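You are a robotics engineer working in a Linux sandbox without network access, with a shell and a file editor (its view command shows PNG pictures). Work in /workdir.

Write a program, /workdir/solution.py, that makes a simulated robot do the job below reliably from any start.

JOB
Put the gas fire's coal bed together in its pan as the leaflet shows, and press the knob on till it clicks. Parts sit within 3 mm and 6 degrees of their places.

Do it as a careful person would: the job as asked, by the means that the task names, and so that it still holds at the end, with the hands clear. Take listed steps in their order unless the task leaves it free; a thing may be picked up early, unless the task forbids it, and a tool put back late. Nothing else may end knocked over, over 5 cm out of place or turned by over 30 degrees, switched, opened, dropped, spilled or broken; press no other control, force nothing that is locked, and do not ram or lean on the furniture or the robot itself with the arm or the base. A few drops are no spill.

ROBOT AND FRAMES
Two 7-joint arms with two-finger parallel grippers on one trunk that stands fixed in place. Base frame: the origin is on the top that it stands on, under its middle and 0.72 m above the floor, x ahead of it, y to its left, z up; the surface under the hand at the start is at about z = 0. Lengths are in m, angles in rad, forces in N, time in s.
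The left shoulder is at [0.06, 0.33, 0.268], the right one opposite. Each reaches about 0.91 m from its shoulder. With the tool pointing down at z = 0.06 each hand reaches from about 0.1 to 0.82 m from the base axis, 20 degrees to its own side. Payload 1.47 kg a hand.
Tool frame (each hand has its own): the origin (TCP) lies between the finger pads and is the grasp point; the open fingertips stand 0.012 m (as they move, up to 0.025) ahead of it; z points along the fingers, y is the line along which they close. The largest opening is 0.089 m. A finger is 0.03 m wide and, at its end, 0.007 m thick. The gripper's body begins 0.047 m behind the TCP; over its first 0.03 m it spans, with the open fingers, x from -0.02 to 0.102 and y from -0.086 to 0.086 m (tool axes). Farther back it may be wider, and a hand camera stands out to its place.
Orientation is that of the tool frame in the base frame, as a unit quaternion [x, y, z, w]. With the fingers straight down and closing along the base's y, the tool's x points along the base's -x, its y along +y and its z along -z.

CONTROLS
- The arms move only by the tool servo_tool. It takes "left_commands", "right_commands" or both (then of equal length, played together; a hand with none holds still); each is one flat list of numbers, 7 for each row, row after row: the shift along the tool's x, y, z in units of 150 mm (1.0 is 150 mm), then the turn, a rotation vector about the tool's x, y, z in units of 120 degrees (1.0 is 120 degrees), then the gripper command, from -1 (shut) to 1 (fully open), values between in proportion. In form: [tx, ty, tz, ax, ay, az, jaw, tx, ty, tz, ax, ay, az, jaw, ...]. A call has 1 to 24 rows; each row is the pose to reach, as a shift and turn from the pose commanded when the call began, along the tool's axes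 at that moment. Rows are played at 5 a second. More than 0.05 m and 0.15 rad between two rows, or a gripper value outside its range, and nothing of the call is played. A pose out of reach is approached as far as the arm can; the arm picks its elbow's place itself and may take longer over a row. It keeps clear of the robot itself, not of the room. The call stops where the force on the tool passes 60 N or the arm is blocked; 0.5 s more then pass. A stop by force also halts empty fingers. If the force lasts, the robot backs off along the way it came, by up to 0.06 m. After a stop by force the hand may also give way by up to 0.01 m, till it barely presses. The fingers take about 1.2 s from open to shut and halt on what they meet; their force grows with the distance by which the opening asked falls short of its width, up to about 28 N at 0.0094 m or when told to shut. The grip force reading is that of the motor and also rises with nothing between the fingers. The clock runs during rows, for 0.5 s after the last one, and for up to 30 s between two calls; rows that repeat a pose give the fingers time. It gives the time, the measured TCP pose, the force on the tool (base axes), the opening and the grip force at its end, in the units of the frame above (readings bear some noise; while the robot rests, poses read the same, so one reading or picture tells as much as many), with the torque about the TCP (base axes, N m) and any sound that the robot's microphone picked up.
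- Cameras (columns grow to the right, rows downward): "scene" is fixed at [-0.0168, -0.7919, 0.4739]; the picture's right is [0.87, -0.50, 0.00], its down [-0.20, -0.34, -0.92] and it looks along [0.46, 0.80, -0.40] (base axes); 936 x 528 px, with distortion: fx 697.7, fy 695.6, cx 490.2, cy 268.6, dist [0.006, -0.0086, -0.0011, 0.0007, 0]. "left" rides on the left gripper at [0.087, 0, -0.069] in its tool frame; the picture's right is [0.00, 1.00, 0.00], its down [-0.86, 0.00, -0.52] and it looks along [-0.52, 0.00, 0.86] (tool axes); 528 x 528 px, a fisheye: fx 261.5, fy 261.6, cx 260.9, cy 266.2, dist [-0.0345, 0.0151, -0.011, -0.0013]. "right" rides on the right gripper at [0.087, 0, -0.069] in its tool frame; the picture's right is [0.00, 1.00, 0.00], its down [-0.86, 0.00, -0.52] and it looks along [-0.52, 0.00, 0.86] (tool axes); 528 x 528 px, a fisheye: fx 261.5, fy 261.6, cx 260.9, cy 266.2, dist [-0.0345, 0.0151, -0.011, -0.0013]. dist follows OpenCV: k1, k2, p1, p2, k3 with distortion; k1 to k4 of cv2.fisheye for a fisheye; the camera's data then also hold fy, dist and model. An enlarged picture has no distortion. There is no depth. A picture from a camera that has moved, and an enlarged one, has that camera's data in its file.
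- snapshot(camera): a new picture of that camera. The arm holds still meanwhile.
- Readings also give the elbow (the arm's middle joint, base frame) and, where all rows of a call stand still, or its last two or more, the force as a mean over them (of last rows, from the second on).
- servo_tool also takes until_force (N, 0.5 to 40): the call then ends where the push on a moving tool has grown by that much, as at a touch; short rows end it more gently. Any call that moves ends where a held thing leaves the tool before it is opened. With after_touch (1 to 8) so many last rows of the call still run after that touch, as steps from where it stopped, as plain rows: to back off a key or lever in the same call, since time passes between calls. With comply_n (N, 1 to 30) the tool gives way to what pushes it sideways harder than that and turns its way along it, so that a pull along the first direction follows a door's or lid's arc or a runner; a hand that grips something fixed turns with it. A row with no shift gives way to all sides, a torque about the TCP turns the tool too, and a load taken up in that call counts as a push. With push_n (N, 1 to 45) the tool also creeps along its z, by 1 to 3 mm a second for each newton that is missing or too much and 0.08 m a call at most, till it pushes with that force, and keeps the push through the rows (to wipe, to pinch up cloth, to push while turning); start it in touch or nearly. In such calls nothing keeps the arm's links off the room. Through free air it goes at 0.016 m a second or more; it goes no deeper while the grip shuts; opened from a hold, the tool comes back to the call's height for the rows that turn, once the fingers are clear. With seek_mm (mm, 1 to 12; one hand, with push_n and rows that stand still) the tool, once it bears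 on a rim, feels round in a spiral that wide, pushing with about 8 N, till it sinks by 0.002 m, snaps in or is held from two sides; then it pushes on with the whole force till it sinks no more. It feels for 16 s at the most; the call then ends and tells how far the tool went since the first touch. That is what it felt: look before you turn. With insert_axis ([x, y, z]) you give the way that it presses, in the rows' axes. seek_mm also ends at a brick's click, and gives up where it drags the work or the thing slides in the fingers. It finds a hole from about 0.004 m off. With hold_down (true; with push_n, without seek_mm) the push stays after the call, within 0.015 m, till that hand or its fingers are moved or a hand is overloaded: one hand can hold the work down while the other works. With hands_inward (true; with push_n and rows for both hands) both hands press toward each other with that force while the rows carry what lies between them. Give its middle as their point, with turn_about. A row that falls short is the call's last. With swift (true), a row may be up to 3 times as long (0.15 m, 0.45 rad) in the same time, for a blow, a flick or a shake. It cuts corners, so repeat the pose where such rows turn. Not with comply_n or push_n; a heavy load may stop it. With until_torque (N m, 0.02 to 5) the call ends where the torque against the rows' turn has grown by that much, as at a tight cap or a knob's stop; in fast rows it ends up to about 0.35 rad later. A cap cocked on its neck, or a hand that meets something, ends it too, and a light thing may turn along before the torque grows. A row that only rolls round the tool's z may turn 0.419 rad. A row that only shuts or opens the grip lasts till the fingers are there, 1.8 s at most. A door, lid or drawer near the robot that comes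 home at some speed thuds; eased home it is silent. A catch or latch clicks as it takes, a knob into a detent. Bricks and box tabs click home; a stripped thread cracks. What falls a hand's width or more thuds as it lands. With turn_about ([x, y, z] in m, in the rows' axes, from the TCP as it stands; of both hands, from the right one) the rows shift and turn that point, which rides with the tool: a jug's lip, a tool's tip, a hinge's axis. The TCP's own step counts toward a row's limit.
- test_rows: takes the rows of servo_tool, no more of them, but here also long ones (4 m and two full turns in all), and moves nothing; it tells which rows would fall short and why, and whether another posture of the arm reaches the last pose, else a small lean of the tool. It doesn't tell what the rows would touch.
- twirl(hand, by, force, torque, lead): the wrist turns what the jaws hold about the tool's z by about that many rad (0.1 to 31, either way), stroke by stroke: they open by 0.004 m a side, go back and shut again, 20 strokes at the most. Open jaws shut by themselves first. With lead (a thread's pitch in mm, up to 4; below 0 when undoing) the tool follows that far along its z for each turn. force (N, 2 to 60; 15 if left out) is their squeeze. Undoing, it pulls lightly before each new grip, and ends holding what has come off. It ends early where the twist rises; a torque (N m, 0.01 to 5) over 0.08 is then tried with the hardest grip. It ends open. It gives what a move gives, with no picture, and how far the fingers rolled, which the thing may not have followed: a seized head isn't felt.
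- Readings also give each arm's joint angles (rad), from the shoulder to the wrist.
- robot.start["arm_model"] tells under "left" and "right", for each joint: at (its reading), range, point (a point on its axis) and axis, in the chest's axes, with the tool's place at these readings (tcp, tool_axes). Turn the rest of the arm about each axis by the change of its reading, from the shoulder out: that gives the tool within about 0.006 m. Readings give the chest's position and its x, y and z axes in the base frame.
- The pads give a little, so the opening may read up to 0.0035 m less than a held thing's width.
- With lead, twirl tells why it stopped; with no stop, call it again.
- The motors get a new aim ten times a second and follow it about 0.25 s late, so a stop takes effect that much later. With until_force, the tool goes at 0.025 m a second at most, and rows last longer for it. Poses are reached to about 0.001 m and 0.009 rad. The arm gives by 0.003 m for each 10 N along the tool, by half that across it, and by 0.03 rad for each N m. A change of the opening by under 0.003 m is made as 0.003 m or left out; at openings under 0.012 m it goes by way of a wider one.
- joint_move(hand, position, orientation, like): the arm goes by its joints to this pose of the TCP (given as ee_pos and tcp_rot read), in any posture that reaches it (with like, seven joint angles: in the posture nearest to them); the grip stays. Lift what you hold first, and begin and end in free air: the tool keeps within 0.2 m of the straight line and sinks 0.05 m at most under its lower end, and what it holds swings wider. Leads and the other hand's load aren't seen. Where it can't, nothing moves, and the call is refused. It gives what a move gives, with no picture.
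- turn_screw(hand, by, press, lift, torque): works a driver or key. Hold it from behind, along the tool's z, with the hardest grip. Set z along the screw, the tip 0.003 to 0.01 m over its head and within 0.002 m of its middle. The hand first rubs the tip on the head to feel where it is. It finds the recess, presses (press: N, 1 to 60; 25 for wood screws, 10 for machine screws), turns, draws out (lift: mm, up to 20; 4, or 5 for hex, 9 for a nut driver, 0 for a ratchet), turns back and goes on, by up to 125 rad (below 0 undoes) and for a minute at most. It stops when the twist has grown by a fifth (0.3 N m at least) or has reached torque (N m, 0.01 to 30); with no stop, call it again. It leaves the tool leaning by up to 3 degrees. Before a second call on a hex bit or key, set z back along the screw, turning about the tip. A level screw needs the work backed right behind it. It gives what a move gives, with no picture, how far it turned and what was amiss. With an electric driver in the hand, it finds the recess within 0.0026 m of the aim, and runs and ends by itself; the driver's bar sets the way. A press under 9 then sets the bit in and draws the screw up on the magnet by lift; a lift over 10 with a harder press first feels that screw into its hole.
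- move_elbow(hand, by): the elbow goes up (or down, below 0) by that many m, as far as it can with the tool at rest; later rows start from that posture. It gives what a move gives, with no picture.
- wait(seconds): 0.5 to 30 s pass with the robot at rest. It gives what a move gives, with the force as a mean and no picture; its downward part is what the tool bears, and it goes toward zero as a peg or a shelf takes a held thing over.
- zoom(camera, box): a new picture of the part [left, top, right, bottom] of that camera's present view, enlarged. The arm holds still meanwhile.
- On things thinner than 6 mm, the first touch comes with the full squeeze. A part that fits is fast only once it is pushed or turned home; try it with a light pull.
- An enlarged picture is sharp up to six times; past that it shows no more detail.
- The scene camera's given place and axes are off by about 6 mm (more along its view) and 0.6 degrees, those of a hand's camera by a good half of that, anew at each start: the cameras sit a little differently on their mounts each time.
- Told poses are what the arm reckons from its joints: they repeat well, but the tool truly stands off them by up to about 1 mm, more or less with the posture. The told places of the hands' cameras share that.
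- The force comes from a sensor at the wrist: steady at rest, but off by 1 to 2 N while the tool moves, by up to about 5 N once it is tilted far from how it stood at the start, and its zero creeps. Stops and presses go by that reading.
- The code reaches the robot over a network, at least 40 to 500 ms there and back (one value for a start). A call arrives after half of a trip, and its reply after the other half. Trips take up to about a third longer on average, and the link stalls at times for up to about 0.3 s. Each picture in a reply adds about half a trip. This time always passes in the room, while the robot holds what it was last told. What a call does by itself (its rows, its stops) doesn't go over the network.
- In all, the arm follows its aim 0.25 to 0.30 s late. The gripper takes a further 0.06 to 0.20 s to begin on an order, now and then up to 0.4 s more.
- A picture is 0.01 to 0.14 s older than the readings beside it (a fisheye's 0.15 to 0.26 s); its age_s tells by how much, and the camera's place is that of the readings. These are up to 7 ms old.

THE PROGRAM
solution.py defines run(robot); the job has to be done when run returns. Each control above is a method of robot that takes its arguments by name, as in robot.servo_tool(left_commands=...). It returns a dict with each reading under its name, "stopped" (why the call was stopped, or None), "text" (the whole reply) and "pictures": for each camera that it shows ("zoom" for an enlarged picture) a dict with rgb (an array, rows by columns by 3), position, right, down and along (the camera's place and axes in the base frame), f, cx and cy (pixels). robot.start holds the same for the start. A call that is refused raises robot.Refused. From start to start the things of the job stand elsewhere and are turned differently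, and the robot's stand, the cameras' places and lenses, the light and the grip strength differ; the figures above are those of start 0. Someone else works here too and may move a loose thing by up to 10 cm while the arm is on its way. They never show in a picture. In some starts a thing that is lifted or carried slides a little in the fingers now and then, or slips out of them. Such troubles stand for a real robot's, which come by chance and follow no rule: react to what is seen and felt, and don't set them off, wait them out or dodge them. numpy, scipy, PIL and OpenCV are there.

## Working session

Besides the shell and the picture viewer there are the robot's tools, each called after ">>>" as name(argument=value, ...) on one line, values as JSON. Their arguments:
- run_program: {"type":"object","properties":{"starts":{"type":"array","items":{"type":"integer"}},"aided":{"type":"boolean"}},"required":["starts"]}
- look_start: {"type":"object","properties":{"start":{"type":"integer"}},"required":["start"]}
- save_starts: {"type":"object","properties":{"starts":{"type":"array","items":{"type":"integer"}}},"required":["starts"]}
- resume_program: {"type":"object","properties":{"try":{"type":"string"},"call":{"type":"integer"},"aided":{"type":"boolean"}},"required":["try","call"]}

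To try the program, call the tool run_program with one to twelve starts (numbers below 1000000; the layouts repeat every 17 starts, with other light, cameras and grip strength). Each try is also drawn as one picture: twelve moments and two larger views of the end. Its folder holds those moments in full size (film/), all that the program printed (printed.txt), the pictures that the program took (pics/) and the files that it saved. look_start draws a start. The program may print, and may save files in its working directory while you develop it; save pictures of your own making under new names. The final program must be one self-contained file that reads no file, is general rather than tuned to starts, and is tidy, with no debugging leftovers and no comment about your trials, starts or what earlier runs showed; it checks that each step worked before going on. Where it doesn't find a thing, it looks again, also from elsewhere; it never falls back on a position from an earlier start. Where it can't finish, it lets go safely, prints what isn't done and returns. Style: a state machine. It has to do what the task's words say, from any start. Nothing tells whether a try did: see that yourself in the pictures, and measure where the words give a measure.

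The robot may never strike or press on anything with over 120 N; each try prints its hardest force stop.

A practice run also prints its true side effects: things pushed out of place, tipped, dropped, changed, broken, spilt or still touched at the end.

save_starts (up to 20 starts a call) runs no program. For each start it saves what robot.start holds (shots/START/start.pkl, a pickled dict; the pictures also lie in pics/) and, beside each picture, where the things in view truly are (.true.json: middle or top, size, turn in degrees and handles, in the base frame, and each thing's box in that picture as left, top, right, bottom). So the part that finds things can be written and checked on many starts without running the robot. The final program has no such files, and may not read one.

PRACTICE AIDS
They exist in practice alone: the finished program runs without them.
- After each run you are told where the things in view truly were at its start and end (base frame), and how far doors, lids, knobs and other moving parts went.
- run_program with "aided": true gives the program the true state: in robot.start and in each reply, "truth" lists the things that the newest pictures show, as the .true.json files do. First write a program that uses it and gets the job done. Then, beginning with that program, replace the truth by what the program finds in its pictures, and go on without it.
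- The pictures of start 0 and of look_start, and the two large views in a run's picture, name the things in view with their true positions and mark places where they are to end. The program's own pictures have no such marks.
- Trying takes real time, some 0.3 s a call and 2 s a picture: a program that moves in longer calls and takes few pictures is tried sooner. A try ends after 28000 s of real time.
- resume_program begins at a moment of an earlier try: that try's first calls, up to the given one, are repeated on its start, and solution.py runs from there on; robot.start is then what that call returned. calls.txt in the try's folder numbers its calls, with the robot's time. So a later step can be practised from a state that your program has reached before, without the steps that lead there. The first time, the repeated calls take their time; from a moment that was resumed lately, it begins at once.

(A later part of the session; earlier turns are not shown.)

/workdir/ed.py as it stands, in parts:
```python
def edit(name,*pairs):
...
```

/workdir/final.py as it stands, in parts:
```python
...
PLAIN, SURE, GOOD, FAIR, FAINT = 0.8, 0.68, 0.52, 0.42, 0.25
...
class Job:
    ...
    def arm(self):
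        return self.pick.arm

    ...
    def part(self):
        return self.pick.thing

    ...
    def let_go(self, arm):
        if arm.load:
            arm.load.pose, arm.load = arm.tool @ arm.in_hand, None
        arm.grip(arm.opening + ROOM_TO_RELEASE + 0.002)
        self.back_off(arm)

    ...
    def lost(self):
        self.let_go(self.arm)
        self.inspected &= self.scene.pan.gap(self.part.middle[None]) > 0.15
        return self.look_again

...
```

```bash
cd /workdir && sed -n 1860,2314p solution.py
```

```text
                continue
            views.append(view)
            self.follow_pan(views)
            seat = self.pan.pose @ foot
            inside = refine(views, Thing(kind, seat), others, IN_SEAT, (3, 2, 1.5))
            starts = [thing, inside] + [Thing(kind, raised(seat, share * kind.depth)) for share in (0.5, 1)]
            free = lengthwise(views, best_of(views, starts, others, LOOSE * 0.6, (6, 3, 2, 1.5)), others, LOOSE * 0.6)
            seen = rolled_right(views, inside if inside.score > 0.9 * free.score else free, others)
            thing.pose, thing.score = seen.pose, seen.score
            if seen.score > (0.6 if kind is COAL else FAIR) and in_place(seen, seat):
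                return True
        seen = self.closer(thing)
        thing.pose, thing.score = seen.pose, seen.score
        return seen.score > GOOD and in_place(seen, self.pan.pose @ foot)


# ---------------------------------------------------------------- the job

MOST_ATTEMPTS = 14
LIFT, HOVER, MOST_SLIDE = 0.015, 0.010, 0.008
KNOB_PUSH = 45

# Where to try, from the seat's middle in the pan's frame, while a part lands on the seat's rim.
PROBES = 1.2 * MM * np.array([(0, 0, 0), (0, 0, 0), (0, -1, 0), (0, 1, 0), (1, 0, 0), (-1, 0, 0),
                              (1, 1, 0), (-1, -1, 0), (1, -1, 0), (-1, 1, 0)])


class Job:
    """The state machine. Each state is a method that gives the next one, or None at the end."""

    def __init__(self, robot):
        self.robot, readings = robot, dict(robot.start)
        self.arms = [Arm(robot, readings, name) for name in ("left", "right")]
        self.scene = Scene(self.arms)
        self.views = []
        self.placed = [None] * len(STEPS)
        self.attempts = collections.Counter()
        self.step = None                    # the step that the part in work is for; None if it is put aside
        self.pick = self.goal = self.origin = None
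        self.carries = self.misses = 0
        self.inspected = True
        self.trouble = ""

    def run(self):
        state = self.start
        while state:
            try:
                state = state()
            except (self.robot.Refused, ArithmeticError, LookupError, RuntimeError, ValueError, cv2.error) as error:
                state = self.report if self.trouble else self.fail(f"the state {state.__name__} broke off ({error})")

    def fail(self, trouble):
        self.trouble = trouble
        return self.finish

    @property
    def arm(self):
        return self.pick.arm

    @property
    def part(self):
        return self.pick.thing

    @property
    def clicked(self):
        return any("snap" in sound or "click" in sound for arm in self.arms for sound in arm.heard)

    # -- getting to know the table

    def start(self):
        for arm in self.arms:
            arm.move(raised(arm.aim, max(0.0, 0.33 - arm.aim[2, 3])))
        for arm in sorted(self.arms, key=lambda arm: -arm.side * arm.polar(arm.aim)[1]):
            self.scene.park(arm)
        return self.find_pan

    def find_pan(self):
        scene = self.scene
        for arm in self.arms:
            views = scene.survey(arm, SURVEYS[0]) or [arm.look()]
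            arm.mount = mount_by_fingers(views)
            self.views += views
        best = max(self.views, key=lambda view: max((pan.score for pan in scene.guesses([view], PAN)), default=0))
        scene.pan = scene.find(PAN, [best]) or scene.hunt(PAN)
        if not scene.pan:
            return self.fail("the pan was not found")
        scene.table = scene.pan.pose[2, 3]
        if not scene.find(LEAFLET, self.views):
            scene.hunt(LEAFLET)
        return self.calibrate

    def calibrate(self):
        views = [view for arm in self.arms[::-1] for view in self.scene.calibrate(arm) or self.scene.calibrate(arm)]
        self.views += views
        return self.take_stock if views else self.fail("the cameras got no good view of the pan")

    def take_stock(self):
        scene, parts = self.scene, [kind for kind, _ in STEPS]
        for leaflet in scene.of_kind(LEAFLET):
            showing = [view for view in self.views if in_sight(view, leaflet)]
            leaflet.pose = round_about(showing or self.views, leaflet, [scene.pan]).pose
        scene.find_table_edges(self.views)
        for kind in parts[:2] + [STAND, RACK] + parts[2:]:
            scene.find(kind, self.views)
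        for kind in parts:
            if len(scene.of_kind(kind)) < parts.count(kind):
                scene.hunt(kind)
        return self.choose

    # -- choosing

    def foot(self, step):
        """A step's seat in the pan's frame. A coal goes midway between its place and the hole under it."""
        kind, foot = STEPS[step]
        for support in self.scene.of_kind(SUPPORT) if kind is COAL else ():
            own = inv(self.scene.pan.pose) @ support.pose
            offsets = (apply(own, [(x, 0, 0) for x in HOLES]) - foot[:3, 3]) * (1, 1, 0)
            foot = shifted(foot, min(offsets, key=np.linalg.norm) / 2)
        return foot

    def seat(self, step):
        return None if step is None else self.scene.pan.pose @ self.foot(step)

    def options(self, step):
        """Series of moves that serve a step, in the order to try them; each with the step, or None if it makes room."""
        scene, kind, seat = self.scene, STEPS[step][0], self.seat(step)
        loose, entering = scene.loose_parts(), [Thing(kind, raised(seat, height)) for height in (0.0, 0.025)]
        wanted = [part for part in loose if part.kind is kind]
        blocking = [part for part in loose if clearance(part.surface, entering) < 0.003]
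        groups = []
        if step == 0 and self.attempts[step] <= 4:
            groups.append(([part for part in loose if part not in wanted and scene.hemmed_in(part)], None))
        if len(blocking) > 1 or any(part not in wanted for part in blocking):
            groups.append((blocking, None))
        groups += [([part for part in blocking if part in wanted], step),
                   ([part for part in wanted if scene.pan.gap(part.surface) < 0.02], step), (wanted, step)]
        for (group, purpose), tight in itertools.product(groups, (False, True)):
            yield moves(scene, group, self.seat(purpose), tight), purpose
        for part in wanted:
            yield Planner(scene, part, None).shoves(), None
        near_by = [part for part in loose if clearance(part.surface, wanted + entering) < 0.035]
        yield moves(scene, [part for part in near_by if part not in wanted] or near_by, None), None

    def choose(self):
        scene = self.scene
        if scene.strayed:
            return self.seek
        if not self.inspected:
            return self.inspect
        if all(self.placed):
            return self.finish if self.clicked and self.attempts["press"] else self.press
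        step = self.placed.index(None)
        kind = STEPS[step][0]
        self.attempts[step] += 1
        if self.attempts[step] > MOST_ATTEMPTS:
            return self.fail(f"the {kind.name} would not go into its place")
        if not any(thing.kind is kind for thing in scene.loose_parts()):
            return self.choose if scene.hunt(kind) else self.fail(f"no {kind.name} was found")
        for series, self.step in self.options(step):
            for self.pick, self.goal in series:
                scene.use(self.arm)
                if self.feasible():
                    return self.approach
        self.attempts["stuck", step] += 1
        if self.attempts["stuck", step] > 2:
            return self.fail(f"there is no way to take the {kind.name} to its place")
        scene.forget(next(part for part in scene.loose_parts() if part.kind is kind))
        return self.seek

    def feasible(self):
        """Ask the robot whether the arm can go to the part and on to the goal."""
        arm, scene, hand = self.arm, self.scene, whole_hand(self.pick.opening)
        pick, place = self.part.pose @ self.pick.grip.tool, self.goal.place @ self.pick.grip.tool
        rise = self.part.kind.depth + LIFT
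        lifted = arm.lifted(pick, rise)
        there = next(routes(arm, arm.aim, backed(pick, LOOK_BACK), hand, scene.others(None), scene.table, CRUISE), None)
        if self.goal.way == "shove":
            return there and arm.can_follow(there, [pick, place], [backed(place, LOOK_BACK)])
        over = next(routes(arm, lifted, raised(place, rise), hand, scene.others(self.part), scene.table), None)
        return there and over and arm.can_follow(there, [pick, lifted], over, [place])

    # -- taking a part

    def come_near(self, pick):
        pick.arm.order = pick.opening
        return self.scene.travel(pick.arm, backed(pick.thing.pose @ pick.grip.tool, LOOK_BACK))

    def back_off(self, arm):
        arm.move(backed(arm.aim, LOOK_BACK), 0.02)

    def take(self, pick):
        """Go in and close the fingers on a part. Tells whether they hold it; if not, the hand has backed off."""
        _, thing, arm, grip, opening = pick
        expected, target = Thing(thing.kind, thing.pose), thing.pose @ grip.tool
        arm.move(backed(target, LOOK_BACK - 0.01))
        if arm.move(target, 0.005, until_force=10) and self.scene.recheck(arm.look(), thing):
            if alike(thing, expected, 0.004, 0.1):
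                arm.grip(0.0)
                if abs(arm.opening - grip.width) < 0.006:
                    arm.load, arm.gripped, arm.slide = thing, inv(grip.tool), np.zeros(6)
                    return True
                arm.grip(opening)
        self.back_off(arm)
        return False

    def let_go(self, arm):
        if arm.load:
            arm.load.pose, arm.load = arm.tool @ arm.in_hand, None
        arm.grip(arm.opening + ROOM_TO_RELEASE + 0.002)
        self.back_off(arm)

    def watch_part(self):
        """Look how the held part sits in the fingers. Gives the view, or None if they are empty."""
        arm, part = self.arm, self.part
        view = arm.look()
        if not arm.holding:
            return None
        slide, part.score = sighted_in_hand(view, part.kind, arm.gripped, arm.slide)
        if part.score > FAINT:
            arm.slide = slide
        part.pose = view.tool @ arm.in_hand
        return view

    def approach(self):
        planned = Thing(self.part.kind, self.part.pose)
        if not self.come_near(self.pick):
            self.scene.park(self.arm)
            return self.choose
        if not self.scene.recheck(self.arm.look(), self.part):
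            return self.look_again
        if not alike(self.part, planned, 0.006, 0.12) or apart(self.part.pose, planned.pose)[1] > 0.25:
            return self.choose
        return self.shove if self.goal.way == "shove" else self.grasp

    def shove(self):
        """Push a part that can't be gripped gently to where there is more room."""
        arm, start = self.arm, backed(self.arm.aim, -LOOK_BACK)
        arm.grip(0.0)
        if arm.move(start, 0.005, until_force=6):
            arm.move(self.goal.place @ self.pick.grip.tool, 0.005, until_force=6)
            self.part.pose = shifted(self.part.pose, arm.tool[:3, 3] - start[:3, 3])
        self.back_off(arm)
        return self.locate

    def grasp(self):
        return self.lift if self.take(self.pick) else self.locate

    def lift(self):
        arm = self.arm
        for each in self.arms:
            each.heard.clear()
        self.origin, self.carries = self.part.pose, 0
        if not arm.move(arm.lifted(arm.aim, self.part.kind.depth + LIFT), 0.008, until_force=20) and arm.holding:
            return self.put_down
        if not self.watch_part():
            return self.lost
        return self.carry if arm.slide[2] < MOST_SLIDE else self.put_back

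    def put_back(self):
        """The part has slid toward the fingertips: put it back to take it anew, if it goes back to its place."""
        arm = self.arm
        arm.move(self.tool_for(self.origin, -0.008), 0.002, until_force=4)
        if arm.holding and arm.tool[2, 3] - self.tool_for(self.origin)[2, 3] > 0.005:
            return self.retreat
        self.let_go(arm)
        return self.locate

    # -- carrying it

    def tool_for(self, place, height=0.0):
        """The tool's pose with the held part so far above a place."""
        return raised(place @ inv(self.arm.in_hand), height)

    def carry(self):
        arm, kind = self.arm, self.part.kind
        self.carries += 1
        seat = self.seat(self.step) if self.carries <= 4 else None
        grip = Grip(inv(arm.in_hand), self.pick.grip.width, 0.0)
        ways = {"seat": (kind.depth + 0.025, self.align), "table": (0.025, self.set_down),
                "hand": (0.0, self.hand_over)}
        for self.goal in Planner(self.scene, self.part, seat, tight=True).goals(arm, grip):
            height, state = ways[self.goal.way]
            if self.scene.travel(arm, self.tool_for(self.goal.place, height)):
                self.goal, self.misses = self.goal._replace(place=inv(self.scene.pan.pose) @ self.goal.place), 0
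                return state
            if not self.watch_part():
                return self.lost
        return self.put_down

    def hand_over(self):
        scene, giver, taking = self.scene, self.arm, self.goal.taker
        if not self.watch_part():
            return self.lost
        if self.come_near(taking) and self.watch_part() and scene.recheck(taking.arm.look(), self.part):
            if self.take(taking):
                self.let_go(giver)
                self.pick = taking
        scene.use(self.arm)
        return self.carry if self.watch_part() else self.lost

    def set_down(self):
        if not self.watch_part():
            return self.lost
        lowest = self.part.kind.lowest(self.part.pose)
        self.arm.move(raised(self.arm.aim, self.scene.table - lowest - 0.01), 0.003, until_force=4)
        self.let_go(self.arm)
        return self.locate

    def lower_to_touch(self, arm):
        arm.move(raised(arm.aim, self.scene.table - arm.aim[2, 3]), 0.005, until_force=5)
        self.let_go(arm)

    def put_down(self):
        """Put the part down where it is."""
        self.lower_to_touch(self.arm)
        self.inspected = False
        return self.locate

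    # -- seating it

    def seated_tool(self, height=0.0):
        return self.tool_for(self.scene.pan.pose @ shifted(self.goal.place, PROBES[self.misses]), height)

    def align(self):
        arm = self.arm
        for _ in range(4):
            view = self.watch_part()
            if not view:
                return self.lost
            if not self.scene.follow_pan([view]):
                self.step, self.inspected = None, False
                return self.carry
            hover = self.seated_tool(self.part.kind.depth + HOVER)
            distance, angle = apart(hover, arm.tool)
            if not arm.move(hover, 0.006, until_force=8):
                return self.retreat
            if distance < 0.003 and angle < 0.025:
                break
        return self.insert

    def retreat(self):
        self.arm.move(raised(self.arm.aim, 0.02), 0.01)
        return self.carry if self.watch_part() else self.lost

    def insert(self):
        arm, depth = self.arm, self.part.kind.depth
        arm.move(self.seated_tool(depth + 0.004), 0.005, until_force=6)
        arm.move(self.seated_tool(-0.01), 0.002, until_force=6)
        if not arm.holding:
            return self.lost
        if arm.tool[2, 3] - self.seated_tool()[2, 3] < 0.5 * depth:
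            return self.release
        if self.misses == len(PROBES) - 1:
            self.step = None
            return self.retreat
        self.misses += 1
        arm.move(raised(arm.aim, HOVER), 0.01)
        return self.align

    def release(self):
        self.let_go(self.arm)
        return self.check

    def check(self):
        """Turned as it was put in, the part has to be at the very place of its step."""
        foot = shifted(self.goal.place, STEPS[self.step][1][:3, 3] - self.goal.place[:3, 3])
        if not self.scene.sits(self.part, foot):
            return self.choose if self.part.score > GOOD else self.look_again
        self.placed[self.step] = self.part
        self.scene.seated.append(self.part)
        return self.choose

    # -- finding a part again

    def lost(self):
        self.let_go(self.arm)
        self.inspected &= self.scene.pan.gap(self.part.middle[None]) > 0.15
        return self.look_again

    def locate(self):
        scene, part = self.scene, self.part
        seen = scene.closer(part)
        if seen.score < GOOD:
            return self.look_again
        part.pose = seen.pose
        return self.choose

    def look_again(self):
        self.scene.forget(self.part)
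        return self.seek

    def seek(self):
        part = self.scene.strayed.pop(0)
        self.attempts["seek"] += 1
        if self.attempts["seek"] > 2 * MOST_ATTEMPTS or not self.scene.hunt(part.kind, part.middle):
            return self.fail(f"the {part.kind.name} was not found again")
        return self.choose

    # -- the end

    def press(self):
        """Push the knob home with shut fingers. They give way sideways, for it binds under a side load."""
        scene, knob = self.scene, self.placed[-1]
        self.attempts["press"] += 1
        if self.attempts["press"] > 4:
            return self.fail("the knob did not click")
        for _, _, arm, grip, _ in presses(scene, knob)[:8]:
            scene.use(arm)
            arm.order, T = 0.0, knob.pose @ grip.tool
            if scene.travel(arm, raised(T, 0.02)):
                arm.grip(0.0)
                arm.move(raised(T, -0.008), 0.003, until_force=6)
                for push, rows in ((KNOB_PUSH, 20), (1, 12)):
                    arm.play([arm.aim] * rows, push_n=push, comply_n=2)
                arm.move(raised(T, 0.04), 0.02)
                break
        self.inspected = False
        return self.choose

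    def inspect(self):
        """Look at each part that was put in; one that has left its seat is to be put in again."""
        scene, self.inspected = self.scene, True
        if not scene.find_pan_again():
            return self.fail("the pan was not found again")
        for step, thing in enumerate(self.placed):
            if not thing or (thing.kind is KNOB and self.clicked):
                continue
            own, place = inv(scene.pan.pose) @ thing.pose, STEPS[step][1]
            foot = min(same_places(thing.kind, place), key=lambda foot: apart(foot, own)[1])
            if not scene.sits(thing, flat(*place[:3, 3], yaw_of(foot if thing.kind.turns else own))):
                self.placed[step] = None
                scene.seated.remove(thing)
                if thing.score < GOOD:
                    scene.forget(thing)
        return self.choose

    def finish(self):
        for arm in (self.scene.active, self.scene.partner(self.scene.active)):
            if arm.holding:
                self.lower_to_touch(arm)
            self.scene.park(arm)
        return self.report

    def report(self):
        undone = [kind.name for (kind, _), thing in zip(STEPS, self.placed) if not thing]
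        if not undone and self.clicked and not self.trouble:
            print("The coal bed is laid and the knob has clicked on.")
            return None
        print(f"Not finished: {self.trouble}. Not in place: {', '.join(undone) or 'nothing'}.",
              f"The knob has {'' if self.clicked and self.placed[-1] else 'not '}clicked on.")
        return None


def run(robot):
    Job(robot).run()
```

```bash
cd /workdir && cat build.sh && ls src && cat ed.py && grep -n "def put_back" -A 12 src/*.py && grep -n "def lost" -A 26 src/*.py && grep -n "def watch_part" -A 16 src/*.py && grep -n "def approach" -A 16 src/*.py
```

```text
cd /workdir; cat src/[a-h]_*.py devlog.py $1 > solution.py; cat src/[a-i]_*.py > final.py; python lint.py final.py; python -c "import solution"
a_geom.py
b_kit.py
c_view.py
d_find.py
e_arm.py
f_plan.py
g_scene.py
h_job.py
i_run.py
def edit(name,*pairs):
    import glob
    p=glob.glob('/workdir/src/'+name+'_*.py')[0] if len(name)==1 else '/workdir/'+name
    s=open(p).read()
    for a,b in zip(pairs[::2],pairs[1::2]):
        if s.count(a)!=1: print('!! count',s.count(a),'in',p,':',a[:70]); continue
        s=s.replace(a,b)
    open(p,'w').write(s)
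src/h_job.py:245:    def put_back(self):
src/h_job.py-246-        """The part has slid toward the fingertips: put it back to take it anew, if it goes back to its place."""
src/h_job.py-247-        arm = self.arm
src/h_job.py-248-        arm.move(self.tool_for(self.origin, -0.008), 0.002, until_force=4)
src/h_job.py-249-        if arm.holding and arm.tool[2, 3] - self.tool_for(self.origin)[2, 3] > 0.005:
src/h_job.py-250-            return self.retreat
src/h_job.py-251-        self.let_go(arm)
src/h_job.py-252-        return self.locate
src/h_job.py-253-
src/h_job.py-254-    # -- carrying it
src/h_job.py-255-
src/h_job.py-256-    def tool_for(self, place, height=0.0):
src/h_job.py-257-        """The tool's pose with the held part so far above a place."""
src/h_job.py:361:    def lost(self):
src/h_job.py-362-        self.let_go(self.arm)
src/h_job.py-363-        self.inspected &= self.scene.pan.gap(self.part.middle[None]) > 0.15
src/h_job.py-364-        return self.look_again
src/h_job.py-365-
src/h_job.py-366-    def locate(self):
src/h_job.py-367-        scene, part = self.scene, self.part
src/h_job.py-368-        seen = scene.closer(part)
src/h_job.py-369-        if seen.score < GOOD:
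src/h_job.py-370-            return self.look_again
src/h_job.py-371-        part.pose = seen.pose
src/h_job.py-372-        return self.choose
src/h_job.py-373-
src/h_job.py-374-    def look_again(self):
src/h_job.py-375-        self.scene.forget(self.part)
src/h_job.py-376-        return self.seek
src/h_job.py-377-
src/h_job.py-378-    def seek(self):
src/h_job.py-379-        part = self.scene.strayed.pop(0)
src/h_job.py-380-        self.attempts["seek"] += 1
src/h_job.py-381-        if self.attempts["seek"] > 2 * MOST_ATTEMPTS or not self.scene.hunt(part.kind, part.middle):
src/h_job.py-382-            return self.fail(f"the {part.kind.name} was not found again")
src/h_job.py-383-        return self.choose
src/h_job.py-384-
src/h_job.py-385-    # -- the end
src/h_job.py-386-
src/h_job.py-387-    def press(self):
src/h_job.py:198:    def watch_part(self):
src/h_job.py-199-        """Look how the held part sits in the fingers. Gives the view, or None if they are empty."""
src/h_job.py-200-        arm, part = self.arm, self.part
src/h_job.py-201-        view = arm.look()
src/h_job.py-202-        if not arm.holding:
src/h_job.py-203-            return None
src/h_job.py-204-        slide, part.score = sighted_in_hand(view, part.kind, arm.gripped, arm.slide)
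src/h_job.py-205-        if part.score > FAINT:
src/h_job.py-206-            arm.slide = slide
src/h_job.py-207-        part.pose = view.tool @ arm.in_hand
src/h_job.py-208-        return view
src/h_job.py-209-
src/h_job.py-210-    def approach(self):
src/h_job.py-211-        planned = Thing(self.part.kind, self.part.pose)
src/h_job.py-212-        if not self.come_near(self.pick):
src/h_job.py-213-            self.scene.park(self.arm)
src/h_job.py-214-            return self.choose
src/h_job.py:210:    def approach(self):
src/h_job.py-211-        planned = Thing(self.part.kind, self.part.pose)
src/h_job.py-212-        if not self.come_near(self.pick):
src/h_job.py-213-            self.scene.park(self.arm)
src/h_job.py-214-            return self.choose
src/h_job.py-215-        if not self.scene.recheck(self.arm.look(), self.part):
src/h_job.py-216-            return self.look_again
src/h_job.py-217-        if not alike(self.part, planned, 0.006, 0.12) or apart(self.part.pose, planned.pose)[1] > 0.25:
src/h_job.py-218-            return self.choose
src/h_job.py-219-        return self.shove if self.goal.way == "shove" else self.grasp
src/h_job.py-220-
src/h_job.py-221-    def shove(self):
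src/h_job.py-222-        """Push a part that can't be gripped gently to where there is more room."""
src/h_job.py-223-        arm, start = self.arm, backed(self.arm.aim, -LOOK_BACK)
src/h_job.py-224-        arm.grip(0.0)
src/h_job.py-225-        if arm.move(start, 0.005, until_force=6):
src/h_job.py-226-            arm.move(self.goal.place @ self.pick.grip.tool, 0.005, until_force=6)
```

```bash
cd /workdir && python - <<'EOF'
from ed import edit
edit('h',
'''        if part.score > FAINT:
            arm.slide = slide
''','''        if part.score > FAINT:
            if np.linalg.norm((slide - arm.slide)[:3]) > 0.003 or np.linalg.norm((slide - arm.slide)[3:]) > 0.1:
                print(f"The {part.kind.name} has shifted in the fingers.")
            arm.slide = slide
''',
'''    def lost(self):
        self.let_go(self.arm)
''','''    def lost(self):
        print(f"The {self.part.kind.name} has slipped out of the fingers.")
        self.let_go(self.arm)
''',
'''        part = self.scene.strayed.pop(0)
''','''        part = self.scene.strayed.pop(0)
        print(f"The {part.kind.name} is not seen where it was; looking for it.")
''')
EOF
sh build.sh && cp final.py solution.py && diff final_045.py solution.py; python -c "import solution"; cp solution.py final_046.py; cp -r src src_v7
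```

```text
2078a2079,2080
>             if np.linalg.norm((slide - arm.slide)[:3]) > 0.003 or np.linalg.norm((slide - arm.slide)[3:]) > 0.1:
>                 print(f"The {part.kind.name} has shifted in the fingers.")
2234a2237
>         print(f"The {self.part.kind.name} has slipped out of the fingers.")
2252a2256
>         print(f"The {part.kind.name} is not seen where it was; looking for it.")
```

>>> run_program(starts=[70001,70002,70003,70004,70005,70006,70007,70008,70009,70010,70011,70012])

```text
start 70001: the program ran to its end; ended at 801 s after 506 calls; force stops 0; side effects: none; picture: runs/046_start70001/film.png
truly, at the start (base frame, m): burner pan middle [0.335, 0.28, 0.02], turned -99.0 degrees; burner plaque middle [0.248, 0.502, 0.004], turned 6.0 degrees; coal support middle [0.266, 0.573, 0.016], turned 1.0 degrees; moulded coal middle [0.473, 0.027, 0.012], turned -79.0 degrees; moulded coal middle [0.437, -0.044, 0.012], turned 9.0 degrees; moulded coal middle [0.482, -0.123, 0.012], turned 32.0 degrees; side cheek middle [0.122, -0.158, 0.049], turned -83.0 degrees; side cheek middle [0.129, -0.217, 0.049], turned -83.0 degrees; brass fret middle [0.358, -0.111, 0.035], turned -81.0 degrees; valve knob middle [0.103, 0.409, 0.002], turned 158.0 degrees; fret stand middle [0.358, -0.111, 0.002], turned -81.0 degrees; verandah post middle [0.292, 0.857, 0.07], turned -86.0 degrees; gas fire leaflet middle [0.571, 0.293, 0.123], turned -86.0 degrees; verandah post middle [0.286, 0.927, 0.07], turned -86.0 degrees; fretwork beam middle [0.221, 0.922, 0.021], turned -86.0 degrees; short pine tree middle [0.367, 0.847, 0.066], turned -86.0 degrees
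truly, at the end (base frame, m): burner pan middle [0.335, 0.28, 0.02], turned -99.0 degrees; burner plaque middle [0.313, 0.252, 0.028], turned -99.0 degrees; coal support middle [0.372, 0.244, 0.04], turned -99.0 degrees; moulded coal middle [0.382, 0.307, 0.078], turned -99.0 degrees; moulded coal middle [0.372, 0.244, 0.078], turned -97.0 degrees; moulded coal middle [0.363, 0.182, 0.078], turned -99.0 degrees; side cheek middle [0.366, 0.367, 0.059], turned -99.0 degrees; side cheek middle [0.328, 0.127, 0.059], turned -99.0 degrees; brass fret middle [0.266, 0.26, 0.045], turned -99.0 degrees; valve knob middle [0.314, 0.433, 0.046], turned 113.0 degrees; cedar slat middle [0.326, -0.615, 0.067], turned -86.0 degrees; cedar slat middle [0.371, -0.611, 0.067], turned -86.0 degrees; cedar slat middle [0.416, -0.608, 0.067], turned -86.0 degrees; cedar slat middle [0.461, -0.605, 0.067], turned -86.0 degrees; slat rack middle [0.416, -0.608, 0.005], turned -86.0 degrees; verandah post middle [0.292, 0.857, 0.07], turned -86.0 degrees
The valve knob has shifted in the fingers.
The valve knob has shifted in the fingers.
The valve knob has shifted in the fingers.
The valve knob has shifted in the fingers.
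The valve knob has shifted in the fingers.
The coal bed is laid and the knob has clicked on.

start 70002: the program ran to its end; ended at 906 s after 587 calls; force stops 0; side effects: none; picture: runs/046_start70002/film.png
truly, at the start (base frame, m): burner pan middle [0.347, 0.287, 0.019], turned -85.0 degrees; burner plaque middle [0.258, 0.529, 0.003], turned 3.0 degrees; coal support middle [0.358, 0.668, 0.015], turned 5.0 degrees; moulded coal middle [0.545, 0.064, 0.011], turned -105.0 degrees; moulded coal middle [0.564, -0.014, 0.011], turned -30.0 degrees; moulded coal middle [0.537, -0.112, 0.011], turned 91.0 degrees; side cheek middle [0.15, -0.052, 0.048], turned -55.0 degrees; side cheek middle [0.184, -0.101, 0.048], turned -55.0 degrees; brass fret middle [0.412, -0.059, 0.035], turned -86.0 degrees; valve knob middle [0.155, 0.34, 0.001], turned -180.0 degrees; fret stand middle [0.412, -0.059, 0.001], turned -86.0 degrees; verandah post middle [0.368, 0.888, 0.069], turned -88.0 degrees; short pine tree middle [0.444, 0.877, 0.066], turned -88.0 degrees; fretwork beam middle [0.3, 0.956, 0.02], turned -88.0 degrees; verandah post middle [0.365, 0.958, 0.069], turned -88.0 degrees; post rack middle [0.375, 0.959, 0.003], turned -88.0 degrees
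truly, at the end (base frame, m): burner pan middle [0.347, 0.287, 0.019], turned -85.0 degrees; burner plaque middle [0.331, 0.255, 0.027], turned -85.0 degrees; coal support middle [0.391, 0.26, 0.039], turned -85.0 degrees; moulded coal middle [0.391, 0.261, 0.077], turned -87.0 degrees; moulded coal middle [0.385, 0.324, 0.077], turned -86.0 degrees; moulded coal middle [0.398, 0.196, 0.077], turned -83.0 degrees; side cheek middle [0.376, 0.137, 0.058], turned -85.0 degrees; side cheek middle [0.354, 0.38, 0.058], turned -85.0 degrees; brass fret middle [0.284, 0.251, 0.045], turned -85.0 degrees; valve knob middle [0.288, 0.43, 0.045], turned -178.0 degrees; cedar slat middle [0.356, -0.583, 0.067], turned -88.0 degrees; cedar slat middle [0.401, -0.581, 0.067], turned -88.0 degrees; cedar slat middle [0.446, -0.58, 0.067], turned -88.0 degrees; cedar slat middle [0.491, -0.578, 0.067], turned -88.0 degrees; slat rack middle [0.446, -0.58, 0.004], turned -88.0 degrees; cedar slat middle [0.536, -0.576, 0.067], turned -88.0 degrees
The coal bed is laid and the knob has clicked on.

start 70003: the program ran to its end; ended at 780 s after 493 calls; force stops 0; side effects: none; picture: runs/046_start70003/film.png
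truly, at the start (base frame, m): burner pan middle [0.426, 0.06, 0.028], turned -87.0 degrees; burner plaque middle [0.305, 0.298, 0.012], turned -10.0 degrees; coal support middle [0.278, 0.416, 0.024], turned -21.0 degrees; moulded coal middle [0.523, -0.199, 0.02], turned -96.0 degrees; moulded coal middle [0.469, -0.266, 0.02], turned -24.0 degrees; moulded coal middle [0.566, -0.329, 0.02], turned 48.0 degrees; side cheek middle [0.259, -0.352, 0.057], turned -101.0 degrees; side cheek middle [0.248, -0.411, 0.057], turned -101.0 degrees; brass fret middle [0.387, -0.271, 0.044], turned -95.0 degrees; valve knob middle [0.229, 0.164, 0.01], turned 153.0 degrees; gas fire leaflet middle [0.646, 0.042, 0.132], turned -94.0 degrees; fret stand middle [0.387, -0.271, 0.01], turned -95.0 degrees; cheek rack middle [0.253, -0.381, 0.01], turned -101.0 degrees
truly, at the end (base frame, m): burner pan middle [0.425, 0.061, 0.028], turned -87.0 degrees; burner plaque middle [0.409, 0.03, 0.036], turned -87.0 degrees; coal support middle [0.468, 0.034, 0.048], turned -87.0 degrees; moulded coal middle [0.465, 0.097, 0.086], turned -84.0 degrees; moulded coal middle [0.468, 0.034, 0.086], turned -87.0 degrees; moulded coal middle [0.471, -0.029, 0.086], turned -86.0 degrees; side cheek middle [0.435, 0.153, 0.067], turned -87.0 degrees; side cheek middle [0.45, -0.091, 0.067], turned -87.0 degrees; brass fret middle [0.361, 0.027, 0.054], turned -87.0 degrees; valve knob middle [0.371, 0.206, 0.054], turned -156.0 degrees; cedar slat middle [0.274, -0.803, 0.076], turned -94.0 degrees; verandah post middle [0.452, 0.658, 0.078], turned -94.0 degrees; cedar slat middle [0.319, -0.807, 0.076], turned -94.0 degrees; cedar slat middle [0.364, -0.81, 0.076], turned -94.0 degrees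; cheek rack middle [0.253, -0.381, 0.01], turned -101.0 degrees; cedar slat middle [0.409, -0.813, 0.076], turned -94.0 degrees
The brass fret has shifted in the fingers.
The brass fret has shifted in the fingers.
The coal bed is laid and the knob has clicked on.

start 70004: the program ran to its end; ended at 982 s after 514 calls; force stops 0; side effects: none; picture: runs/046_start70004/film.png
truly, at the start (base frame, m): burner pan middle [0.347, 0.107, 0.025], turned -91.0 degrees; burner plaque middle [0.283, 0.363, 0.009], turned 2.0 degrees; coal support middle [0.356, 0.472, 0.021], turned 3.0 degrees; moulded coal middle [0.478, -0.108, 0.017], turned -103.0 degrees; moulded coal middle [0.575, -0.159, 0.017], turned -49.0 degrees; moulded coal middle [0.473, -0.312, 0.017], turned 83.0 degrees; side cheek middle [0.313, -0.384, 0.054], turned -87.0 degrees; side cheek middle [0.316, -0.444, 0.054], turned -87.0 degrees; brass fret middle [0.359, -0.214, 0.041], turned -94.0 degrees; valve knob middle [0.212, 0.231, 0.007], turned -177.0 degrees; fret stand middle [0.359, -0.214, 0.007], turned -94.0 degrees; gas fire leaflet middle [0.608, 0.158, 0.129], turned -94.0 degrees; cheek rack middle [0.315, -0.414, 0.007], turned -87.0 degrees
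truly, at the end (base frame, m): burner pan middle [0.346, 0.107, 0.025], turned -90.0 degrees; burner plaque middle [0.328, 0.077, 0.033], turned -91.0 degrees; coal support middle [0.389, 0.077, 0.045], turned -90.0 degrees; moulded coal middle [0.389, 0.076, 0.083], turned -91.0 degrees; moulded coal middle [0.389, 0.012, 0.083], turned -92.0 degrees; moulded coal middle [0.39, 0.14, 0.083], turned -91.0 degrees; side cheek middle [0.363, 0.199, 0.064], turned -91.0 degrees; side cheek middle [0.361, -0.045, 0.064], turned -91.0 degrees; brass fret middle [0.28, 0.077, 0.051], turned -90.0 degrees; valve knob middle [0.303, 0.255, 0.051], turned -147.0 degrees; cedar slat middle [0.256, -0.775, 0.073], turned -93.0 degrees; cedar slat middle [0.301, -0.777, 0.073], turned -93.0 degrees; verandah post middle [0.41, 0.689, 0.075], turned -93.0 degrees; cedar slat middle [0.346, -0.78, 0.073], turned -93.0 degrees; cedar slat middle [0.391, -0.782, 0.073], turned -93.0 degrees; verandah post middle [0.414, 0.759, 0.075], turned -93.0 degrees
The brass fret has shifted in the fingers.
The coal bed is laid and the knob has clicked on.

start 70005: the program ran to its end; ended at 715 s after 460 calls; force stops 0; side effects: none; picture: runs/046_start70005/film.png
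truly, at the start (base frame, m): burner pan middle [0.38, 0.289, 0.02], turned -97.0 degrees; burner plaque middle [0.28, 0.535, 0.004], turned -4.0 degrees; coal support middle [0.304, 0.664, 0.016], turned 35.0 degrees; moulded coal middle [0.497, 0.059, 0.013], turned -83.0 degrees; moulded coal middle [0.501, -0.008, 0.013], turned 2.0 degrees; moulded coal middle [0.506, -0.098, 0.013], turned 81.0 degrees; side cheek middle [0.209, -0.028, 0.049], turned -120.0 degrees; side cheek middle [0.179, -0.08, 0.049], turned -120.0 degrees; brass fret middle [0.379, -0.07, 0.036], turned -90.0 degrees; valve knob middle [0.217, 0.306, 0.002], turned -140.0 degrees; gas fire leaflet middle [0.624, 0.332, 0.124], turned -90.0 degrees; fret stand middle [0.379, -0.07, 0.002], turned -90.0 degrees; cheek rack middle [0.194, -0.054, 0.002], turned -120.0 degrees
truly, at the end (base frame, m): burner pan middle [0.378, 0.288, 0.02], turned -96.0 degrees; burner plaque middle [0.358, 0.26, 0.028], turned -96.0 degrees; coal support middle [0.417, 0.253, 0.04], turned -96.0 degrees; moulded coal middle [0.416, 0.254, 0.079], turned -96.0 degrees; moulded coal middle [0.423, 0.317, 0.079], turned -97.0 degrees; moulded coal middle [0.41, 0.188, 0.079], turned -96.0 degrees; side cheek middle [0.404, 0.377, 0.059], turned -96.0 degrees; side cheek middle [0.378, 0.136, 0.059], turned -96.0 degrees; brass fret middle [0.309, 0.265, 0.046], turned -96.0 degrees; valve knob middle [0.35, 0.44, 0.046], turned -23.0 degrees; cedar slat middle [0.323, -0.584, 0.068], turned -90.0 degrees; cedar slat middle [0.368, -0.584, 0.068], turned -90.0 degrees; cedar slat middle [0.413, -0.584, 0.068], turned -90.0 degrees; cedar slat middle [0.458, -0.584, 0.068], turned -90.0 degrees; slat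 rack middle [0.413, -0.584, 0.005], turned -90.0 degrees; cedar slat middle [0.503, -0.584, 0.068], turned -90.0 degrees
The coal bed is laid and the knob has clicked on.

start 70006: the program ran to its end; ended at 967 s after 604 calls; force stops 0; side effects: none; picture: runs/046_start70006/film.png
truly, at the start (base frame, m): burner pan middle [0.352, 0.175, 0.029], turned -90.0 degrees; burner plaque middle [0.28, 0.391, 0.013], turned 5.0 degrees; coal support middle [0.326, 0.517, 0.025], turned 1.0 degrees; moulded coal middle [0.554, 0.003, 0.021], turned -82.0 degrees; moulded coal middle [0.515, -0.075, 0.021], turned 14.0 degrees; moulded coal middle [0.612, -0.206, 0.021], turned 86.0 degrees; side cheek middle [0.28, -0.318, 0.058], turned -66.0 degrees; side cheek middle [0.304, -0.373, 0.058], turned -66.0 degrees; brass fret middle [0.405, -0.153, 0.044], turned -83.0 degrees; valve knob middle [0.161, 0.267, 0.011], turned -156.0 degrees; fret stand middle [0.405, -0.153, 0.011], turned -83.0 degrees; gas fire leaflet middle [0.576, 0.269, 0.132], turned -81.0 degrees; cheek rack middle [0.292, -0.346, 0.011], turned -66.0 degrees
truly, at the end (base frame, m): burner pan middle [0.352, 0.175, 0.029], turned -90.0 degrees; burner plaque middle [0.334, 0.146, 0.037], turned -90.0 degrees; coal support middle [0.394, 0.145, 0.049], turned -90.0 degrees; moulded coal middle [0.394, 0.081, 0.087], turned -90.0 degrees; moulded coal middle [0.394, 0.146, 0.087], turned -90.0 degrees; moulded coal middle [0.395, 0.209, 0.087], turned -93.0 degrees; side cheek middle [0.369, 0.267, 0.068], turned -90.0 degrees; side cheek middle [0.367, 0.023, 0.068], turned -90.0 degrees; brass fret middle [0.286, 0.145, 0.054], turned -90.0 degrees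; short pine tree middle [0.358, 0.753, 0.075], turned -82.0 degrees; cedar slat middle [0.4, -0.709, 0.076], turned -82.0 degrees; cedar slat middle [0.445, -0.703, 0.076], turned -82.0 degrees; cedar slat middle [0.489, -0.698, 0.076], turned -82.0 degrees; cheek rack middle [0.292, -0.346, 0.011], turned -66.0 degrees; post rack middle [0.282, 0.828, 0.013], turned -82.0 degrees; cedar slat middle [0.534, -0.692, 0.076], turned -82.0 degrees
The burner plaque has slipped out of the fingers.
The burner plaque is not seen where it was; looking for it.
The burner plaque has shifted in the fingers.
The moulded coal has shifted in the fingers.
The coal bed is laid and the knob has clicked on.

start 70007: the program ran to its end; ended at 791 s after 518 calls; force stops 0; side effects: none; picture: runs/046_start70007/film.png
truly, at the start (base frame, m): burner pan middle [0.394, 0.24, 0.021], turned -96.0 degrees; burner plaque middle [0.462, 0.488, 0.005], turned -4.0 degrees; coal support middle [0.416, 0.583, 0.017], turned -17.0 degrees; moulded coal middle [0.486, -0.014, 0.013], turned -101.0 degrees; moulded coal middle [0.464, -0.09, 0.013], turned -9.0 degrees; moulded coal middle [0.474, -0.184, 0.013], turned 65.0 degrees; side cheek middle [0.161, -0.084, 0.05], turned -122.0 degrees; side cheek middle [0.129, -0.135, 0.05], turned -122.0 degrees; brass fret middle [0.387, -0.089, 0.036], turned -100.0 degrees; valve knob middle [0.197, 0.348, 0.003], turned 150.0 degrees; fret stand middle [0.387, -0.089, 0.003], turned -100.0 degrees; gas fire leaflet middle [0.66, 0.131, 0.124], turned -100.0 degrees; cheek rack middle [0.145, -0.11, 0.003], turned -122.0 degrees
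truly, at the end (base frame, m): burner pan middle [0.394, 0.24, 0.021], turned -96.0 degrees; burner plaque middle [0.373, 0.212, 0.029], turned -96.0 degrees; coal support middle [0.432, 0.206, 0.041], turned -95.0 degrees; moulded coal middle [0.432, 0.206, 0.079], turned -94.0 degrees; moulded coal middle [0.438, 0.269, 0.079], turned -96.0 degrees; moulded coal middle [0.427, 0.142, 0.079], turned -95.0 degrees; side cheek middle [0.419, 0.33, 0.06], turned -96.0 degrees; side cheek middle [0.395, 0.087, 0.06], turned -95.0 degrees; brass fret middle [0.325, 0.217, 0.046], turned -96.0 degrees; valve knob middle [0.363, 0.392, 0.047], turned 141.0 degrees; cedar slat middle [0.237, -0.618, 0.069], turned -99.0 degrees; cedar slat middle [0.281, -0.625, 0.069], turned -99.0 degrees; cedar slat middle [0.326, -0.632, 0.069], turned -99.0 degrees; cedar slat middle [0.37, -0.639, 0.069], turned -99.0 degrees; cedar slat middle [0.415, -0.646, 0.069], turned -99.0 degrees; slat rack middle [0.326, -0.632, 0.006], turned -99.0 degrees
The side cheek has shifted in the fingers.
The coal bed is laid and the knob has clicked on.

start 70008: the program ran to its end; ended at 1005 s after 640 calls; force stops 0; side effects: none; picture: runs/046_start70008/film.png
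truly, at the start (base frame, m): burner pan middle [0.371, 0.121, 0.021], turned -81.0 degrees; burner plaque middle [0.297, 0.357, 0.005], turned 21.0 degrees; coal support middle [0.243, 0.451, 0.017], turned 13.0 degrees; moulded coal middle [0.552, -0.107, 0.013], turned -82.0 degrees; moulded coal middle [0.513, -0.193, 0.013], turned -4.0 degrees; moulded coal middle [0.57, -0.259, 0.013], turned 26.0 degrees; side cheek middle [0.251, -0.376, 0.05], turned -62.0 degrees; side cheek middle [0.279, -0.429, 0.05], turned -62.0 degrees; brass fret middle [0.43, -0.232, 0.036], turned -79.0 degrees; valve knob middle [0.198, 0.258, 0.003], turned -148.0 degrees; gas fire leaflet middle [0.591, 0.162, 0.124], turned -89.0 degrees; fret stand middle [0.43, -0.232, 0.003], turned -79.0 degrees; cheek rack middle [0.265, -0.403, 0.003], turned -62.0 degrees
truly, at the end (base frame, m): burner pan middle [0.371, 0.121, 0.021], turned -81.0 degrees; burner plaque middle [0.358, 0.088, 0.029], turned -81.0 degrees; coal support middle [0.417, 0.098, 0.041], turned -81.0 degrees; moulded coal middle [0.408, 0.162, 0.079], turned -82.0 degrees; moulded coal middle [0.416, 0.098, 0.079], turned -82.0 degrees; moulded coal middle [0.426, 0.036, 0.079], turned -81.0 degrees; side cheek middle [0.373, 0.214, 0.06], turned -81.0 degrees; side cheek middle [0.41, -0.027, 0.06], turned -81.0 degrees; brass fret middle [0.31, 0.081, 0.046], turned -81.0 degrees; valve knob middle [0.304, 0.26, 0.047], turned -85.0 degrees; cheek rack middle [0.265, -0.403, 0.003], turned -62.0 degrees; cedar slat middle [0.433, -0.756, 0.069], turned -83.0 degrees; post rack middle [0.321, 0.782, 0.005], turned -83.0 degrees; cedar slat middle [0.478, -0.75, 0.069], turned -83.0 degrees; cedar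 slat middle [0.522, -0.745, 0.069], turned -83.0 degrees
The coal support is not seen where it was; looking for it.
The coal support has shifted in the fingers.
The valve knob has slipped out of the fingers.
The valve knob is not seen where it was; looking for it.
The coal bed is laid and the knob has clicked on.

start 70009: the program ran to its end; ended at 955 s after 542 calls; force stops 0; side effects: none; picture: runs/046_start70009/film.png
truly, at the start (base frame, m): burner pan middle [0.336, 0.118, 0.024], turned -97.0 degrees; burner plaque middle [0.326, 0.341, 0.008], turned -7.0 degrees; coal support middle [0.216, 0.455, 0.02], turned 6.0 degrees; moulded coal middle [0.481, -0.138, 0.016], turned -84.0 degrees; moulded coal middle [0.501, -0.218, 0.016], turned -1.0 degrees; moulded coal middle [0.517, -0.32, 0.016], turned 34.0 degrees; side cheek middle [0.204, -0.36, 0.053], turned -113.0 degrees; side cheek middle [0.18, -0.415, 0.053], turned -113.0 degrees; brass fret middle [0.343, -0.238, 0.04], turned -100.0 degrees; valve knob middle [0.214, 0.267, 0.006], turned -169.0 degrees; gas fire leaflet middle [0.598, 0.126, 0.128], turned -89.0 degrees; fret stand middle [0.343, -0.238, 0.006], turned -100.0 degrees; cheek rack middle [0.192, -0.388, 0.006], turned -113.0 degrees
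truly, at the end (base frame, m): burner pan middle [0.334, 0.119, 0.024], turned -97.0 degrees; burner plaque middle [0.313, 0.092, 0.032], turned -97.0 degrees; coal support middle [0.372, 0.085, 0.044], turned -97.0 degrees; moulded coal middle [0.371, 0.085, 0.082], turned -98.0 degrees; moulded coal middle [0.379, 0.149, 0.082], turned -97.0 degrees; moulded coal middle [0.364, 0.022, 0.082], turned -98.0 degrees; side cheek middle [0.361, 0.209, 0.063], turned -97.0 degrees; side cheek middle [0.332, -0.034, 0.063], turned -97.0 degrees; brass fret middle [0.265, 0.098, 0.05], turned -97.0 degrees; valve knob middle [0.308, 0.272, 0.05], turned 165.0 degrees; cedar slat middle [0.217, -0.756, 0.072], turned -96.0 degrees; cedar slat middle [0.262, -0.76, 0.072], turned -96.0 degrees; cedar slat middle [0.306, -0.765, 0.072], turned -96.0 degrees; cedar slat middle [0.351, -0.769, 0.072], turned -96.0 degrees; verandah post middle [0.439, 0.699, 0.074], turned -96.0 degrees; cedar slat middle [0.396, -0.774, 0.072], turned -96.0 degrees
The burner plaque is not seen where it was; looking for it.
The brass fret has shifted in the fingers.
The brass fret has shifted in the fingers.
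The moulded coal has shifted in the fingers.
The coal bed is laid and the knob has clicked on.

start 70010: the program ran to its end; ended at 1495 s after 872 calls; force stops 0; side effects: none; picture: runs/046_start70010/film.png
truly, at the start (base frame, m): burner pan middle [0.441, 0.219, 0.025], turned -98.0 degrees; burner plaque middle [0.335, 0.487, 0.009], turned -11.0 degrees; coal support middle [0.449, 0.573, 0.021], turned -23.0 degrees; moulded coal middle [0.46, -0.018, 0.017], turned -100.0 degrees; moulded coal middle [0.455, -0.082, 0.017], turned -8.0 degrees; moulded coal middle [0.596, -0.106, 0.017], turned 44.0 degrees; side cheek middle [0.172, -0.07, 0.054], turned -84.0 degrees; side cheek middle [0.178, -0.13, 0.054], turned -84.0 degrees; brass fret middle [0.371, -0.114, 0.041], turned -98.0 degrees; valve knob middle [0.264, 0.323, 0.007], turned 137.0 degrees; fret stand middle [0.371, -0.114, 0.007], turned -98.0 degrees; gas fire leaflet middle [0.661, 0.227, 0.129], turned -97.0 degrees; cheek rack middle [0.175, -0.1, 0.007], turned -84.0 degrees
truly, at the end (base frame, m): burner pan middle [0.441, 0.219, 0.025], turned -98.0 degrees; burner plaque middle [0.419, 0.191, 0.033], turned -98.0 degrees; coal support middle [0.478, 0.182, 0.045], turned -98.0 degrees; moulded coal middle [0.429, 0.532, 0.017], turned -30.0 degrees; moulded coal middle [0.487, 0.246, 0.083], turned -99.0 degrees; moulded coal middle [0.478, 0.183, 0.083], turned -99.0 degrees; side cheek middle [0.471, 0.307, 0.064], turned -99.0 degrees; side cheek middle [0.434, 0.066, 0.064], turned -99.0 degrees; brass fret middle [0.371, 0.198, 0.051], turned -98.0 degrees; valve knob middle [0.264, 0.323, 0.007], turned 137.0 degrees; cedar slat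 middle [0.224, -0.643, 0.073], turned -99.0 degrees; cedar slat middle [0.269, -0.65, 0.073], turned -99.0 degrees; cedar slat middle [0.313, -0.657, 0.073], turned -99.0 degrees; cedar slat middle [0.358, -0.664, 0.073], turned -99.0 degrees; cedar slat middle [0.402, -0.67, 0.073], turned -99.0 degrees; slat rack middle [0.313, -0.657, 0.01], turned -99.0 degrees
The side cheek has shifted in the fingers.
Not finished: the moulded coal would not go into its place. Not in place: moulded coal, valve knob. The knob has not clicked on.

start 70011: the program ran to its end; ended at 964 s after 575 calls; force stops 0; side effects: none; picture: runs/046_start70011/film.png
truly, at the start (base frame, m): burner pan middle [0.426, -0.137, 0.02], turned -89.0 degrees; burner plaque middle [0.312, 0.112, 0.004], turned -9.0 degrees; coal support middle [0.253, 0.221, 0.016], turned -22.0 degrees; moulded coal middle [0.536, -0.374, 0.012], turned -83.0 degrees; moulded coal middle [0.465, -0.432, 0.012], turned -6.0 degrees; moulded coal middle [0.484, -0.534, 0.012], turned 27.0 degrees; side cheek middle [0.226, -0.52, 0.049], turned -86.0 degrees; side cheek middle [0.231, -0.58, 0.049], turned -86.0 degrees; brass fret middle [0.366, -0.482, 0.035], turned -96.0 degrees; valve knob middle [0.219, 0.0, 0.002], turned -167.0 degrees; gas fire leaflet middle [0.647, -0.104, 0.123], turned -94.0 degrees; fret stand middle [0.366, -0.482, 0.002], turned -96.0 degrees; cheek rack middle [0.228, -0.55, 0.002], turned -86.0 degrees
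truly, at the end (base frame, m): burner pan middle [0.426, -0.137, 0.02], turned -89.0 degrees; burner plaque middle [0.409, -0.168, 0.028], turned -89.0 degrees; coal support middle [0.469, -0.166, 0.04], turned -89.0 degrees; moulded coal middle [0.468, -0.166, 0.078], turned -90.0 degrees; moulded coal middle [0.468, -0.102, 0.078], turned -89.0 degrees; moulded coal middle [0.469, -0.229, 0.078], turned -89.0 degrees; side cheek middle [0.441, -0.045, 0.059], turned -89.0 degrees; side cheek middle [0.445, -0.289, 0.059], turned -89.0 degrees; brass fret middle [0.361, -0.169, 0.045], turned -89.0 degrees; valve knob middle [0.379, 0.01, 0.046], turned -138.0 degrees; cheek rack middle [0.228, -0.55, 0.002], turned -86.0 degrees; fretwork beam middle [0.382, 0.542, 0.021], turned -94.0 degrees; verandah post middle [0.447, 0.538, 0.07], turned -94.0 degrees; verandah post middle [0.443, 0.468, 0.07], turned -94.0 degrees; fret stand middle [0.365, -0.482, 0.002], turned -96.0 degrees; post rack middle [0.457, 0.537, 0.004], turned -94.0 degrees
The burner plaque has slipped out of the fingers.
The burner plaque is not seen where it was; looking for it.
The burner plaque has shifted in the fingers.
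The moulded coal has shifted in the fingers.
The coal bed is laid and the knob has clicked on.

start 70012: the program ran to its end; ended at 951 s after 598 calls; force stops 0; side effects: none; picture: runs/046_start70012/film.png
truly, at the start (base frame, m): burner pan middle [0.37, 0.088, 0.022], turned -96.0 degrees; burner plaque middle [0.344, 0.308, 0.006], turned -3.0 degrees; coal support middle [0.242, 0.411, 0.018], turned 18.0 degrees; moulded coal middle [0.535, -0.18, 0.015], turned -111.0 degrees; moulded coal middle [0.456, -0.177, 0.015], turned -13.0 degrees; moulded coal middle [0.463, -0.274, 0.015], turned 23.0 degrees; side cheek middle [0.235, -0.418, 0.051], turned -118.0 degrees; side cheek middle [0.206, -0.471, 0.051], turned -118.0 degrees; brass fret middle [0.373, -0.275, 0.038], turned -90.0 degrees; valve knob middle [0.133, 0.161, 0.004], turned 169.0 degrees; fret stand middle [0.373, -0.275, 0.004], turned -90.0 degrees; gas fire leaflet middle [0.64, 0.08, 0.126], turned -92.0 degrees; cheek rack middle [0.221, -0.444, 0.004], turned -118.0 degrees
truly, at the end (base frame, m): burner pan middle [0.37, 0.088, 0.022], turned -96.0 degrees; burner plaque middle [0.349, 0.06, 0.03], turned -96.0 degrees; coal support middle [0.409, 0.053, 0.042], turned -96.0 degrees; moulded coal middle [0.409, 0.053, 0.081], turned -96.0 degrees; moulded coal middle [0.415, 0.118, 0.081], turned -96.0 degrees; moulded coal middle [0.402, -0.011, 0.081], turned -101.0 degrees; side cheek middle [0.395, 0.177, 0.061], turned -96.0 degrees; side cheek middle [0.371, -0.064, 0.061], turned -96.0 degrees; brass fret middle [0.302, 0.065, 0.048], turned -96.0 degrees; valve knob middle [0.341, 0.24, 0.048], turned 134.0 degrees; verandah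 post middle [0.418, 0.66, 0.072], turned -92.0 degrees; cedar slat middle [0.294, -0.806, 0.07], turned -92.0 degrees; cheek rack middle [0.221, -0.444, 0.004], turned -118.0 degrees; verandah post middle [0.421, 0.73, 0.072], turned -92.0 degrees; fretwork beam middle [0.356, 0.732, 0.023], turned -92.0 degrees; cedar slat middle [0.339, -0.808, 0.07], turned -92.0 degrees
The moulded coal has shifted in the fingers.
The moulded coal has shifted in the fingers.
The moulded coal has shifted in the fingers.
The moulded coal has shifted in the fingers.
The moulded coal has shifted in the fingers.
The moulded coal has shifted in the fingers.
The moulded coal has shifted in the fingers.
The moulded coal has shifted in the fingers.
The moulded coal has shifted in the fingers.
The moulded coal has shifted in the fingers.
The moulded coal has shifted in the fingers.
The moulded coal has shifted in the fingers.
The moulded coal has shifted in the fingers.
The moulded coal has shifted in the fingers.
The coal bed is laid and the knob has clicked on.
```

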